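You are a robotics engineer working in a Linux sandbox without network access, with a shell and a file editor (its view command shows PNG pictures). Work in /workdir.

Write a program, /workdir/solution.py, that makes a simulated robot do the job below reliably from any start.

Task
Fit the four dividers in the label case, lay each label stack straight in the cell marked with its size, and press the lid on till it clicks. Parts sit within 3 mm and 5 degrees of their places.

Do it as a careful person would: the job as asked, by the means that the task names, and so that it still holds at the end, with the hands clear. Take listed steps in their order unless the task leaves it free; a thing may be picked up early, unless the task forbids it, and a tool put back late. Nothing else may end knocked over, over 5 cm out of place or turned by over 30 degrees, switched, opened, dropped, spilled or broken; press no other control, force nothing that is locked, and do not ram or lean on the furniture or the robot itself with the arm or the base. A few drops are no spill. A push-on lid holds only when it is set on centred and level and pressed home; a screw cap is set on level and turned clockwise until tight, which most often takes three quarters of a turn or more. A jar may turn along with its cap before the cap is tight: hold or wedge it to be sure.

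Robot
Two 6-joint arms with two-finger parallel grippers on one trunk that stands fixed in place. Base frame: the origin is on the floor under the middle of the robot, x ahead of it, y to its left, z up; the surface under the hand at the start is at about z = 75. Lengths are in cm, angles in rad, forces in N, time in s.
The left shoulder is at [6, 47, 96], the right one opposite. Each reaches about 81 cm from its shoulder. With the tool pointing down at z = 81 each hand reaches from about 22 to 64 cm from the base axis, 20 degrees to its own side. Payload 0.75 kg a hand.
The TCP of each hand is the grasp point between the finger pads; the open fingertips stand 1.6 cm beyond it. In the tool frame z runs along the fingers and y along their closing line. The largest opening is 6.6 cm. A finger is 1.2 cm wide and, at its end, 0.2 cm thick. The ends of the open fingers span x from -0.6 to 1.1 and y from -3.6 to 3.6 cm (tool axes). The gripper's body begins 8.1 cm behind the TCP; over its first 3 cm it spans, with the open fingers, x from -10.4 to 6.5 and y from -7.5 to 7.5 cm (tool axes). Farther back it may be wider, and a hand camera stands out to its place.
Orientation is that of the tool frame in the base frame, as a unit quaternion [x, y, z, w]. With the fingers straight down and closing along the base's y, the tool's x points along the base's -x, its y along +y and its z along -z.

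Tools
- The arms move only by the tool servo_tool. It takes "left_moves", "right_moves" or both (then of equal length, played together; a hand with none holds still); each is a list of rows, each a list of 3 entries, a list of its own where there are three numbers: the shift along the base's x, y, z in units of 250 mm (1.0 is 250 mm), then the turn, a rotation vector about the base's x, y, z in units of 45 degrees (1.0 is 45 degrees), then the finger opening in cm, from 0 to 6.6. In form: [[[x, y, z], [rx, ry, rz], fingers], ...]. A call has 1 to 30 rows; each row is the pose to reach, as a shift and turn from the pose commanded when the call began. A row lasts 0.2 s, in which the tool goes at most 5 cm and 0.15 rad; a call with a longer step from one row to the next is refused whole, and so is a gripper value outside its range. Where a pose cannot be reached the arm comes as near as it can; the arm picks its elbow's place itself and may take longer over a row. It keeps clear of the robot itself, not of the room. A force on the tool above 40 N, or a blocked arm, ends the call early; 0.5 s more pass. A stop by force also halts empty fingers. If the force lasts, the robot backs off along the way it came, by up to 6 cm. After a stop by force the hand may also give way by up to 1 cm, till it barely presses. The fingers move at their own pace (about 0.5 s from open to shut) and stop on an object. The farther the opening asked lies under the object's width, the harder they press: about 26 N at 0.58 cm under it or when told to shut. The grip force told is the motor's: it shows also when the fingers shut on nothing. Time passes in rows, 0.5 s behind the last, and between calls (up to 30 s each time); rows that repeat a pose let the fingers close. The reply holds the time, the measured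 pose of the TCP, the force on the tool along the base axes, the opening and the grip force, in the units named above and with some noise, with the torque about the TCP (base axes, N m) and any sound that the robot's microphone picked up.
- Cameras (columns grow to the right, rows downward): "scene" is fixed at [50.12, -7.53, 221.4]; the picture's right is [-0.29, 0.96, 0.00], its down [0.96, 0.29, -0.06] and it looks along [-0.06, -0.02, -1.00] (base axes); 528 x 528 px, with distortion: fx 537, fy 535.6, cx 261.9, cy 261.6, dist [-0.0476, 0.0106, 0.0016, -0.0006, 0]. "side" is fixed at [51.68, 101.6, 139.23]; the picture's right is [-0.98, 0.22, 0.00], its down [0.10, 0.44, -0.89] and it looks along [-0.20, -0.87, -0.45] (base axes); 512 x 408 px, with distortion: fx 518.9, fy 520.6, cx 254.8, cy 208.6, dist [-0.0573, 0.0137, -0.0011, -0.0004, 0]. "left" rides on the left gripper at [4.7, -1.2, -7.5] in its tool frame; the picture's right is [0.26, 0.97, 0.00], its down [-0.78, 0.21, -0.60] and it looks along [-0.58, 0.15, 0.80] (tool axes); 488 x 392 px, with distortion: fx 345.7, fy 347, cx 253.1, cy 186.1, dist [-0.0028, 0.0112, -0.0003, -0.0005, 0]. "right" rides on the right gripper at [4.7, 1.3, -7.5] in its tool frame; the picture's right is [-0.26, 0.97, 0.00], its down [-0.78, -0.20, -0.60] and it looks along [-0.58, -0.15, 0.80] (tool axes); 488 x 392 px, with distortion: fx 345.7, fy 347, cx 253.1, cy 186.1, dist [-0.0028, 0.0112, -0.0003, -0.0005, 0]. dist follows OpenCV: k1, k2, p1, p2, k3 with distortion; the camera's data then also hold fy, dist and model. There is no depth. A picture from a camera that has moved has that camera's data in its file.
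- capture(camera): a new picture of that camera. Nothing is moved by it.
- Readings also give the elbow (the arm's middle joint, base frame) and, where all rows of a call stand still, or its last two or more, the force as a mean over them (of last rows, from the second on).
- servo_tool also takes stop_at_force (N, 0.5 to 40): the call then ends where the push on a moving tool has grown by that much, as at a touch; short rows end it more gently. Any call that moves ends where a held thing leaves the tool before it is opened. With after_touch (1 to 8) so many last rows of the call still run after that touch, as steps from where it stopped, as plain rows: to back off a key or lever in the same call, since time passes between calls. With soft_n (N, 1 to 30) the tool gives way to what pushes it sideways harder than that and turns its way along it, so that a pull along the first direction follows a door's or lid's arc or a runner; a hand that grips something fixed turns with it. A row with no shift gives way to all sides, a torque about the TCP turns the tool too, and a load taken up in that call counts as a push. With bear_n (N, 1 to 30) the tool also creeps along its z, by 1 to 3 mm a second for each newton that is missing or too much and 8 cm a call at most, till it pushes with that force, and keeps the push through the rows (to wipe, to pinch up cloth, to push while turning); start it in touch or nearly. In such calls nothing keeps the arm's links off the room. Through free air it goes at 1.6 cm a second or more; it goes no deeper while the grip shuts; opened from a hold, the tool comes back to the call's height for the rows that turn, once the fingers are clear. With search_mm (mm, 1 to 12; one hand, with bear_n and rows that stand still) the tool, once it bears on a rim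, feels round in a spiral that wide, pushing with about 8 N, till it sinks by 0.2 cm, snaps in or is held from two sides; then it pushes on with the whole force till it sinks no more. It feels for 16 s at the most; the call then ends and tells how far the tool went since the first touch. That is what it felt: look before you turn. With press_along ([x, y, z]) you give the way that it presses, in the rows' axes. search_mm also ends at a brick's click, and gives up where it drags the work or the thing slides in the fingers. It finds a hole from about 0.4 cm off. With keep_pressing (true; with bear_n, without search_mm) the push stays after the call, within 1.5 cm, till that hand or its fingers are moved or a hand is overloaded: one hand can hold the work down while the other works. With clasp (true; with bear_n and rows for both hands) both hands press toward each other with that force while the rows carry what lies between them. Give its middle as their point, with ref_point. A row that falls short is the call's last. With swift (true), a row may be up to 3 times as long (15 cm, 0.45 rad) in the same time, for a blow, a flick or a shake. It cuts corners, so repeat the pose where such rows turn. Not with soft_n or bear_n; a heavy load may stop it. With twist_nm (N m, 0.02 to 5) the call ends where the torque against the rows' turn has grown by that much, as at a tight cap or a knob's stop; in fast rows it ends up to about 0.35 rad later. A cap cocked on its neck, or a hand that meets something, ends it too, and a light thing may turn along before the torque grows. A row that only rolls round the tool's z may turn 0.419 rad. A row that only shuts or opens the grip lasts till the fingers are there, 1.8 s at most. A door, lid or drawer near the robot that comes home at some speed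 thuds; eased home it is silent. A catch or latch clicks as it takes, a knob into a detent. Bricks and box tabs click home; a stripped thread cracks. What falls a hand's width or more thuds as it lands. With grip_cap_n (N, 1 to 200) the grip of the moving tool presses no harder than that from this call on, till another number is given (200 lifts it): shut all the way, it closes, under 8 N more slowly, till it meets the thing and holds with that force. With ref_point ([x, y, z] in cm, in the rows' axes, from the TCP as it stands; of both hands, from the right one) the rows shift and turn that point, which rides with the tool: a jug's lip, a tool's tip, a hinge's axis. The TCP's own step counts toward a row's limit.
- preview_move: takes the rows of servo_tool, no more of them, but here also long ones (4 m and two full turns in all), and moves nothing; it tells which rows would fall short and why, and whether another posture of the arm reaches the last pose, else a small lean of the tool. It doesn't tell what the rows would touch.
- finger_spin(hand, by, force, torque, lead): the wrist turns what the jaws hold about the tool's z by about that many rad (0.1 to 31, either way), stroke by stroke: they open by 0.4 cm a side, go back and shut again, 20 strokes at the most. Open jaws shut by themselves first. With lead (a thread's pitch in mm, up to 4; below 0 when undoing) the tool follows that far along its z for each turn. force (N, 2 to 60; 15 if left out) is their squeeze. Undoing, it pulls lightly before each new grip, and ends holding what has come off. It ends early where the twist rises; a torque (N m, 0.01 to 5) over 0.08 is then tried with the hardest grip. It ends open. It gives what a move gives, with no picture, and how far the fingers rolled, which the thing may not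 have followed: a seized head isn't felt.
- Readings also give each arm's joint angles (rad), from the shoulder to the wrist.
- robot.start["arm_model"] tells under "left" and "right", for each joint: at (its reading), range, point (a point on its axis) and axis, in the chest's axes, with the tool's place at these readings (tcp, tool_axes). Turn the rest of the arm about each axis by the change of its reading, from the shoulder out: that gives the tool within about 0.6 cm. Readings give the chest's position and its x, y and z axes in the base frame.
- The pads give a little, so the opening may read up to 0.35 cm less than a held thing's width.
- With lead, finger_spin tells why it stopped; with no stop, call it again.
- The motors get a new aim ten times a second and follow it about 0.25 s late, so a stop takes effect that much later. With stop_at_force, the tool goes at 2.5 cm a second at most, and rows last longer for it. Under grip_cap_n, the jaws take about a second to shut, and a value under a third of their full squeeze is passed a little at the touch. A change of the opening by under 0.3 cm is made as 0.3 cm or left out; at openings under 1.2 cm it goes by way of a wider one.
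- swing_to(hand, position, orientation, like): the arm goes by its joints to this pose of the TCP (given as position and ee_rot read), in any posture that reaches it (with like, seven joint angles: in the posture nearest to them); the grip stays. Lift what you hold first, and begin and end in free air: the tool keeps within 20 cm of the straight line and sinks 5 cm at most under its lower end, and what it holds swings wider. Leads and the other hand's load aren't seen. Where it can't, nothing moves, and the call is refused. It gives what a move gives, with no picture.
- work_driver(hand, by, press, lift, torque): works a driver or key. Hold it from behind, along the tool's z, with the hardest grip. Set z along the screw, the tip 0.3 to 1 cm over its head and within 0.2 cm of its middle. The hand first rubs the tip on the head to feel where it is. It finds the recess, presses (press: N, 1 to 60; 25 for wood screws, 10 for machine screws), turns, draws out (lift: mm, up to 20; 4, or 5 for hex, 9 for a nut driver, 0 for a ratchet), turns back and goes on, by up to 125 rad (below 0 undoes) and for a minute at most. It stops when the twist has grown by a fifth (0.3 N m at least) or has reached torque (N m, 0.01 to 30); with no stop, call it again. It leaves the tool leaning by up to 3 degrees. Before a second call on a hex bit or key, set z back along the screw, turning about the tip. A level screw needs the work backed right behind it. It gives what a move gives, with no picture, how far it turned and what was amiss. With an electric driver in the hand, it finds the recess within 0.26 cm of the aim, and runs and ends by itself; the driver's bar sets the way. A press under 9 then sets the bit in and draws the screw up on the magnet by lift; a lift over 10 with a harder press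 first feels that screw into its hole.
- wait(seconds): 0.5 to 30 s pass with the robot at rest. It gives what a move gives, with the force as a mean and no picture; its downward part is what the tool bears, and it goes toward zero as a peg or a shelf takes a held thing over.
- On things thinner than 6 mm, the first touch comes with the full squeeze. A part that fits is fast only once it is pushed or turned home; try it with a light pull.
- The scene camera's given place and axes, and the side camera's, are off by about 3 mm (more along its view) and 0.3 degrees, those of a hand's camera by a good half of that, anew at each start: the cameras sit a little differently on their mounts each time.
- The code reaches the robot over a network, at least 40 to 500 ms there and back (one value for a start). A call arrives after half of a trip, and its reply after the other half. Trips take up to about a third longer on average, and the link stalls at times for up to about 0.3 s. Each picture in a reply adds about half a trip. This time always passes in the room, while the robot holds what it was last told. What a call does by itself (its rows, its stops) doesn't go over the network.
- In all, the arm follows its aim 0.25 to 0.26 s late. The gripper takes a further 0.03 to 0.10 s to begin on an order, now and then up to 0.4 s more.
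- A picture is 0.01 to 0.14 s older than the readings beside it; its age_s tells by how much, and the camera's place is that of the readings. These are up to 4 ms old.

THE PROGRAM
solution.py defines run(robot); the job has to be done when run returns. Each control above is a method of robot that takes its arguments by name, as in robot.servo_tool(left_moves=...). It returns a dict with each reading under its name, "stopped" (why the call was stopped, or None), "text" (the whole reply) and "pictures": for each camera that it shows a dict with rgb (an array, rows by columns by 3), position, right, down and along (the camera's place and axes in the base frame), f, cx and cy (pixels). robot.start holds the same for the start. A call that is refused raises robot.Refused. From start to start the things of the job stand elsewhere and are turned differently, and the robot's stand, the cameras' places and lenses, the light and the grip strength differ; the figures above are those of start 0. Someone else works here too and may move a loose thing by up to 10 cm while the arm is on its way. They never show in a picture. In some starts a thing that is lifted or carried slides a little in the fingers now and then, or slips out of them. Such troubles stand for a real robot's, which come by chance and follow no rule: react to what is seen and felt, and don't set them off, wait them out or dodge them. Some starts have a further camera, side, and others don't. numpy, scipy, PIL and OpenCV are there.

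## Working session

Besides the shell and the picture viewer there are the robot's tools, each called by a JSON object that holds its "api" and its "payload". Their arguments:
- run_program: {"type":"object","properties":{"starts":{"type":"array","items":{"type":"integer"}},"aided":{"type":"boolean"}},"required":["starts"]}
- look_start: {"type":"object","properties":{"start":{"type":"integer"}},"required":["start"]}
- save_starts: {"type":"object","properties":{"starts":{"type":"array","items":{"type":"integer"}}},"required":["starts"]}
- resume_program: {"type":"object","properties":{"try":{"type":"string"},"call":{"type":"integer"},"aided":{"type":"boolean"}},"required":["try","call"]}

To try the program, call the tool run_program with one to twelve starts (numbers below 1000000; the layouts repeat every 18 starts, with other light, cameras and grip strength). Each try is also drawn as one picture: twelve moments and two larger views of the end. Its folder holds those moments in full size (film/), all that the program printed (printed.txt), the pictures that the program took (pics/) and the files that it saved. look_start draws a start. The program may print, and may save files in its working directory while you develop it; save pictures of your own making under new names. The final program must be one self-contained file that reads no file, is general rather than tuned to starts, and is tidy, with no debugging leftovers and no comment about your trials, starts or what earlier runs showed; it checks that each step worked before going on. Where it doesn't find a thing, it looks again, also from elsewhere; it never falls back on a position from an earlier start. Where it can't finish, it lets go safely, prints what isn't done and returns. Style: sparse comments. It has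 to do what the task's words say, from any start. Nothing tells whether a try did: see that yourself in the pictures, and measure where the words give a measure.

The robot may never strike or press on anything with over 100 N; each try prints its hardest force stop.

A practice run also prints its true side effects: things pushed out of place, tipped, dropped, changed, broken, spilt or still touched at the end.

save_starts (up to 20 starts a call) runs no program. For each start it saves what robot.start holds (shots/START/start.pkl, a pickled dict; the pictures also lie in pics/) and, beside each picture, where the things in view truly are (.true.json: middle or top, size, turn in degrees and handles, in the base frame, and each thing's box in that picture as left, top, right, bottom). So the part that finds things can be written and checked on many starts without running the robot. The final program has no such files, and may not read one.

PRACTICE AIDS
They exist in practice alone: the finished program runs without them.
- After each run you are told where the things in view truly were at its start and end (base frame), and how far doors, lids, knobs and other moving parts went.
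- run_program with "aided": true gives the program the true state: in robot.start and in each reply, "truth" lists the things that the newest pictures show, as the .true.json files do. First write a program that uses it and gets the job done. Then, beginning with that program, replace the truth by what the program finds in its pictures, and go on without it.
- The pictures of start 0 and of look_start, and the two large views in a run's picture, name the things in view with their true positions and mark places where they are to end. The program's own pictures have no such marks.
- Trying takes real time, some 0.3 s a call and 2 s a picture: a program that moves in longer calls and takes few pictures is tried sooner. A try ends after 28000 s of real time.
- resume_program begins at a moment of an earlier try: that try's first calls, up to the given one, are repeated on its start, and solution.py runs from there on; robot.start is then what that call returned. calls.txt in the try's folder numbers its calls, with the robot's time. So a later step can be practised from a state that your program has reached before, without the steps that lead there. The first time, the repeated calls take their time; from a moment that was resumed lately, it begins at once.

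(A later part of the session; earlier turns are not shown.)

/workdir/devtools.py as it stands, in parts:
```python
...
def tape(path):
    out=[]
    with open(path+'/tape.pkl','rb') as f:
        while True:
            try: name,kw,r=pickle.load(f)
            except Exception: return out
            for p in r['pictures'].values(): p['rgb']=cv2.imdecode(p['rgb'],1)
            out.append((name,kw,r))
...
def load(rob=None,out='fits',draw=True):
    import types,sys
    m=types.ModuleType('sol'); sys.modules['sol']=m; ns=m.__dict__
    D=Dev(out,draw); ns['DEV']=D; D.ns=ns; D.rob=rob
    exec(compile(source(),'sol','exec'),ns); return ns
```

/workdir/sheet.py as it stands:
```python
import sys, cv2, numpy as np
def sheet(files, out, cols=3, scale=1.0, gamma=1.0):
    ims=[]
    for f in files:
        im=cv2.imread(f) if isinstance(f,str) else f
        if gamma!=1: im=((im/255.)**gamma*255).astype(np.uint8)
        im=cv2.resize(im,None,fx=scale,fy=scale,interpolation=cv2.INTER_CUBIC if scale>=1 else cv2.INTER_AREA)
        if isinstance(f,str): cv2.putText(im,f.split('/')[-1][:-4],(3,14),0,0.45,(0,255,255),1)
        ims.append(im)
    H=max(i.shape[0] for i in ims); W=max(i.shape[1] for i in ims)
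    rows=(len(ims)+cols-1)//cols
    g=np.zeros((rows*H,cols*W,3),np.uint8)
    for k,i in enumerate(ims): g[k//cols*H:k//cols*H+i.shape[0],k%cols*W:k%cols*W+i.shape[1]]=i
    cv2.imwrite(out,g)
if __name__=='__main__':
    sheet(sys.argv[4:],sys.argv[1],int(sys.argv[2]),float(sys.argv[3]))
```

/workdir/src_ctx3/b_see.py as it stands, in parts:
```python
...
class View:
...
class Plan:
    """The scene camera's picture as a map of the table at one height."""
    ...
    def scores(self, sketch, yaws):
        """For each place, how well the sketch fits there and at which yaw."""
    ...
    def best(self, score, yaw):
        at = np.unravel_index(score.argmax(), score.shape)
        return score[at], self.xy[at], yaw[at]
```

```bash
cd /workdir && sed -n 14,30p runs/009_start15/log.txt | cut -c1-130; python3 sheet.py viz/a.jpg 3 0.5 runs/009_start15/fits/003.jpg runs/009_start15/fits/075.jpg runs/009_start11/fits/158.jpg runs/009_start9/fits/063.jpg runs/009_start15/fits/176.jpg runs/009_start11/fits/163.jpg
```

```text
M 0.35 [26.5 31.5] 12.0
  t15 c3 r n26 [33.1 -3.4 87.2] err [ -1.6  -2.2 -10.6] [-0.7  0.8 -0.1] F [-3. -2. -0.] g 6.6  
  t15 c3 l n26 [23.9 12.5 89.7] err [-0.1  1.5 -7.3] [1.7 1.  0.2] F [ 1. -0.  2.] g 6.6  
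  fit1 r finge n58 share 0.63 rms 0.25 sur 2 
  fit2 r case n534 share 0.48 rms 0.43 sur 6 FAIL
  fit3 r case n533 share 0.49 rms 0.36 sur 5 FAIL
  fit4 l finge n58 share 0.64 rms 0.50 sur 0 
  fit5 l case n618 share 0.96 rms 0.46 sur 2 
  t22 c6 r n10 [27.4 -3.6 84.8] err [-0.1 -0.6  1.7] [0.2 1.4 0.1] F [-2. -5.  0.] g 6.6  
  t22 c6 l n10 [32.9 15.  90.3] err [-0.5 -0.1  0.1] [-0.2  1.3  0.2] F [-3.  3. -0.] g 6.6  
  fit6 r finge n58 share 0.71 rms 0.23 sur 0 
  fit7 r case n376 share 0.96 rms 0.35 sur 10 
  fit8 l finge n58 share 0.48 rms 0.47 sur 0 FAIL
  fit9 l case n659 share 0.86 rms 0.47 sur 2 
c8 == long divider
  t34 c10 r n44 [ 36.7 -15.7  83.5] err [-1.1  0.1  0.1] [0.5 1.1 0. ] F [-0. -0.  1.] g 6.6  
  t34 c10 l n44 [34.  38.3 92.2] err [ 0.4 -3.4  6.3] [ 0.7  1.9 -1.2] F [ 4. -0. -2.] g 6.6  
```

View /workdir/viz/a.jpg

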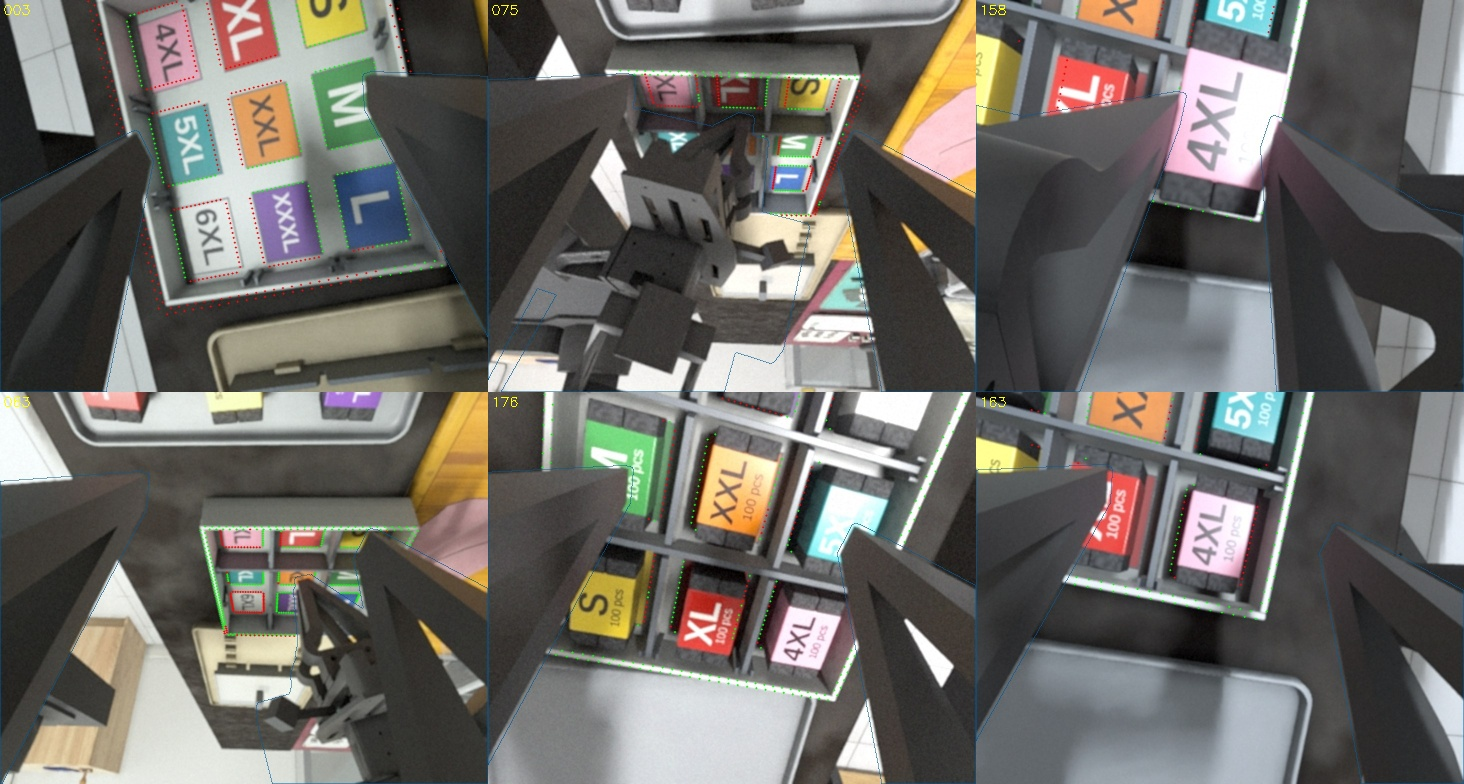

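```bash
cd /workdir && export OMP_NUM_THREADS=1; cat > t16.py <<'E'
import glob,devtools,numpy as np,cv2,pickle,json
def scenes(r):
    out=[]
    with open(r+'/tape.pkl','rb') as f:
        st=pickle.load(f)[2]
        while True:
            try: n,k,x=pickle.load(f)
            except Exception: break
            if 'scene' in x['pictures']:
                p=x['pictures']['scene']; p['rgb']=cv2.imdecode(p['rgb'],1); out.append(p)
    return st,out
if __name__=='__main__':
  ns=devtools.load(None,'viz/fits'); globals().update({k:v for k,v in ns.items() if not k.startswith('__')})
  def test(s,p):
    T=json.load(open(glob.glob(f'shots/{s%18}/pics/*scene.true.json')[0]))['things']; d=[x for x in T if 'tray' in x['name']]
    plan=Plan(View(p),TRAY_FLOOR+.3); sk=[(0,0,23,29,DARK),(0,0,20,26,(150,155,165))]+[(6.1*i,8.1*j,2.7,4.8,GREY) for i in(-1,0,1) for j in (-1,0,1)][:0]
    sc,tu=plan.scores(sk,np.arange(-15,16,1.5)*DEG); a,xy,yaw=plan.best(sc,tu); b=(sc*(np.linalg.norm(plan.xy-xy,axis=2)>12)).max()
    print(s,round(float(a),2),round(float(b),2),(xy-d[0]['centre'][:2]).round(1) if d else xy,round(yaw/DEG-d[0]['yaw']-90) if d else '',end=' | ')
  for r in sorted(glob.glob('runs/009*')+glob.glob('runs/010*')):
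    s=int(r.split('start')[1]); P=scenes(r)[1]
    for p in P[:1]+P[-1:]: test(s,p)
    print()
E
python3 t16.py
```

```text
0 0.85 0.8 [ -0.  -63.5] 2 | 0 0.85 0.82 [ -0.5 -51.8] 2 | 
11 0.83 0.72 [ -0.5 -63.9] 6 | 11 0.82 0.79 [ -0.5 -64.2] 6 | 
15 0.74 0.7 [ 37.   -37.75]  | 15 0.88 0.77 [33.75 24.  ]  | 
2 0.8 0.72 [ -0.8 -62.4] 6 | 2 0.79 0.71 [ -0.8 -62.2] 6 | 
6 0.83 0.71 [  1.4 -63.2] 2 | 6 0.86 0.8 [-0.4 -0.2] 0 | 
9 0.83 0.76 [  2.2 -65.6] -5 | 9 0.98 0.83 [-0.3 -0.8] 0 | 
11 0.83 0.72 [ -0.5 -63.9] 6 | 11 0.85 0.71 [ -0.5 -63.9] 6 | 
15 0.74 0.7 [ 37.   -37.75]  | 15 0.77 0.69 [ 37. -38.]  | 
22 0.81 0.73 [  1.2 -63. ] -3 | 22 0.84 0.73 [  1.2 -63. ] -3 | 
43 0.8 0.77 [ -0. -63.] 2 | 43 0.83 0.76 [ -0. -63.] 2 | 
64 0.82 0.77 [  4.3 -63.8] -2 | 64 0.84 0.77 [  4.3 -64. ] -2 | 
85 0.84 0.81 [  2.1 -64.8] 2 | 85 0.86 0.8 [  2.1 -64.8] 2 | 
```

```bash
cd /workdir && grep -A40 "== lid" runs/009_start15/log.txt | grep -v fit | tail -14 | cut -c1-260; echo; grep -A60 "== lid" runs/010_start15/log.txt | grep -v fit | cut -c1-150; grep -h "snapped" runs/010*/log.txt
```

```text
  t452 c361 r n1 [32.5 -0.7 81.5] err [-0.1 -0.6  0. ] [-0.1 -0.1  0. ] F [ 3.  4. -2.] g 1.33  
  rel [ 0.03 -0.06  1.3  -0.3  -0.21 -0.17]
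  t454 c364 r n4 [32.5 -0.5 80.9] err [0.1 1.8 4. ] [ 0.3 -0.3 -0. ] F [2. 2. 4.] g 1.33  
  rel [ 0.04  0.2   0.76 -0.41 -0.28 -0.06]
  t456 c367 r n4 [32.6 -0.5 80.7] err [1.  1.9 5.2] [ 0.6  0.  -0.1] F [ 1.  3. 12.] g 1.33  
press 5 [ 0.1   0.22  0.52  0.6   0.   -0.09] [ 1.2  3.  12.3]
  t458 c368 r n6 [32.6 -0.5 80.7] err [1.  1.7 4.9] [ 0.6 -0.2 -0.2] F [ 2.  3. 21.] g 1.33  
press 12 [ 0.11  0.2   0.5   0.59 -0.16 -0.17] [ 2.4  3.2 21.3]
  t460 c369 r n8 [32.5 -0.5 80.7] err [0.9 1.6 4.8] [ 0.6 -0.2 -0.2] F [ 3.  5. 32.] g 1.33  
press 20 [ 0.11  0.19  0.49  0.59 -0.15 -0.24] [ 2.9  5.4 32.3]
  t463 c370 r n10 [32.5 -0.5 80.7] err [0.8 1.9 5.2] [ 0.7 -0.3 -0.2] F [-0.  1.  4.] g 1.33 stopped in row 10 (right hand): the force on the tool passed its limit at 43 N (the readings are from after the stop); the commanded pose is now the measured one 
TROUBLE the right arm was stopped: stopped in row 10 (right hand): the force on the tool passed its limit at 43 N (the readings are from after the stop); the commanded pose is now the measured one
  t472 c375 l n36 [ 12.2  22.2 100.6] err [ 2.1 -1.4  8.2] [ 1.3  1.5 -0.8] F [ 2. -4.  0.] g 6.6  
  t472 c375 r n36 [ 12.7 -21.7 101.4] err [ 6.8  5.7 16.8] [ 2.  -1.  -0.2] F [1. 3. 0.] g 1.33  

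c8 == lid
  t33 c10 r n13 [ 36.1 -39.4  84.7] err [-4.6  1.9  4.3] [-0.1 -0.1  0.3] F [-0.  0.  2.] g 6.6  
  t33 c10 l n44 [34.  38.4 92.1] err [ 0.4 -1.8  5.2] [ 0.8  1.6 -1.2] F [ 5. -0. -2.] g 6.6  
  t35 c12 r n4 [ 35.9 -40.7  80.9] err [0.9 1.3 0.7] [-0.1  0.   0.4] F [1. 0. 2.] g 6.6  
  t37 c14 r n1 [ 35.8 -40.8  80.2] err [-0.   0.5  0.6] [ 0.1 -0.  -0.1] F [2. 0. 1.] g 3.5  
  t38 c15 r n3 [ 35.7 -40.8  78.4] err [-0.7 -0.5  0.9] [ 0.   0.  -0.4] F [1. 1. 2.] g 3.5  
  t40 c16 r n1 [ 35.7 -40.8  78.3] err [0. 0. 0.] [0. 0. 0.] F [ 2. -0.  7.] g 1.33  
  t41 c17 r n4 [ 35.9 -40.8  81.4] err [1.4 0.1 1.3] [ 0.1 -0.6  0.3] F [-1. -0. -3.] g 1.33  
  t47 c18 r n14 [32.4 -1.7 84.1] err [ 0. -3. -7.] [-1.4  0.1  0.3] F [-3. -4. -0.] g 1.33  
  t47 c18 l n26 [23.  12.5 89.8] err [-0.3  1.8 -5. ] [ 1.4  1.1 -0.2] F [-1.  4.  1.] g 6.6  
  rel [ 0.03 -0.28  4.08 -1.55 -0.08 -0.55]
  t50 c21 r n1 [32.4 -1.5 82. ] err [ 0.3 -0.1 -0.4] [-0.   0.1 -0.8] F [-0.  1.  0.] g 1.33  
  t50 c21 l n8 [32.4 15.2 90.2] err [-0.1 -0.4 -1.6] [-0.3  1.2  0.4] F [-3.  2. -0.] g 6.6  
  rel [-0.05  0.14  2.03  0.13  0.07  0.12]
  t51 c24 r n1 [32.5 -1.8 81. ] err [ 0.6 -0.4 -0.3] [0.1 0.  0. ] F [0. 2. 1.] g 1.33  
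  rel [ 0.05 -0.02  1.01  0.12  0.04  0.16]
  t53 c27 r n3 [32.5 -1.8 80.3] err [ 0.8 -0.1  1.7] [0.3 0.  0.1] F [-0. -0.  6.] g 1.33  
  rel [ 0.07 -0.04  0.29  0.3  -0.03  0.09]
  press [ 0.4  1.1 15.6] [32.57 -1.76 80.25] False None
  rel [ 0.1  -0.01  0.27  0.18 -0.24  0.11]
  press [-0.2 -0.1 18.4] [32.56 -1.76 80.24] False None
  press [ 1.  -0.2 20.5] [32.56 -1.76 80.24] False None
  press [-0.1  0.6 29.6] [32.56 -1.82 80.15] True None
snapped True [-0.1  0.6 29.6] [ 0.1  -0.08  0.17  0.18 -0.24  0.1 ]
  t59 c36 r n1 [32.5 -1.8 80.1] err [-0.1  0.1 -0. ] [-0.1 -0.1  0.1] F [-3. -5.  7.] g 1.33  
  t60 c37 r n1 [32.6 -1.7 80.2] err [0. 0. 0.] [0. 0. 0.] F [0. 2. 8.] g 3.54  
  t62 c38 r n4 [32.6 -1.7 82.9] err [ 0.2  0.2 -2.9] [-0.3  0.1 -0.1] F [ 0.  0. -4.] g 3.5  
  rel [ 0.1  -0.08  0.17  0.05 -0.25  0.18]
  t72 c42 l n35 [ 12.2  22.1 100.5] err [ 1.9 -1.5  7.6] [ 1.5  1.1 -0.6] F [ 1. -4.  2.] g 6.6  
  t72 c42 r n12 [ 12.3 -22.2 100.9] err [ 3.   1.3 11.5] [ 1.4 -0.9 -0. ] F [1. 2. 2.] g 3.5  
snapped True [ 3.   3.2 27. ] [-0.02  0.01  0.19  0.09 -0.4   0.11]
snapped True [-0.1  0.6 29.6] [ 0.1  -0.08  0.17  0.18 -0.24  0.1 ]
snapped True [ 5.1  3.  21.3] [-0.   -0.07  0.18  0.02  0.02  0.22]
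snapped True [ 5.6  3.6 23.4] [ 0.08  0.02  0.16 -0.18 -0.31  0.14]
snapped True [ 0.9  0.  27.3] [ 0.01 -0.04  0.16  0.18 -0.12  0.  ]
snapped True [ 2.1  1.4 21.4] [ 0.09  0.07  0.19 -0.02 -0.34  0.03]
```

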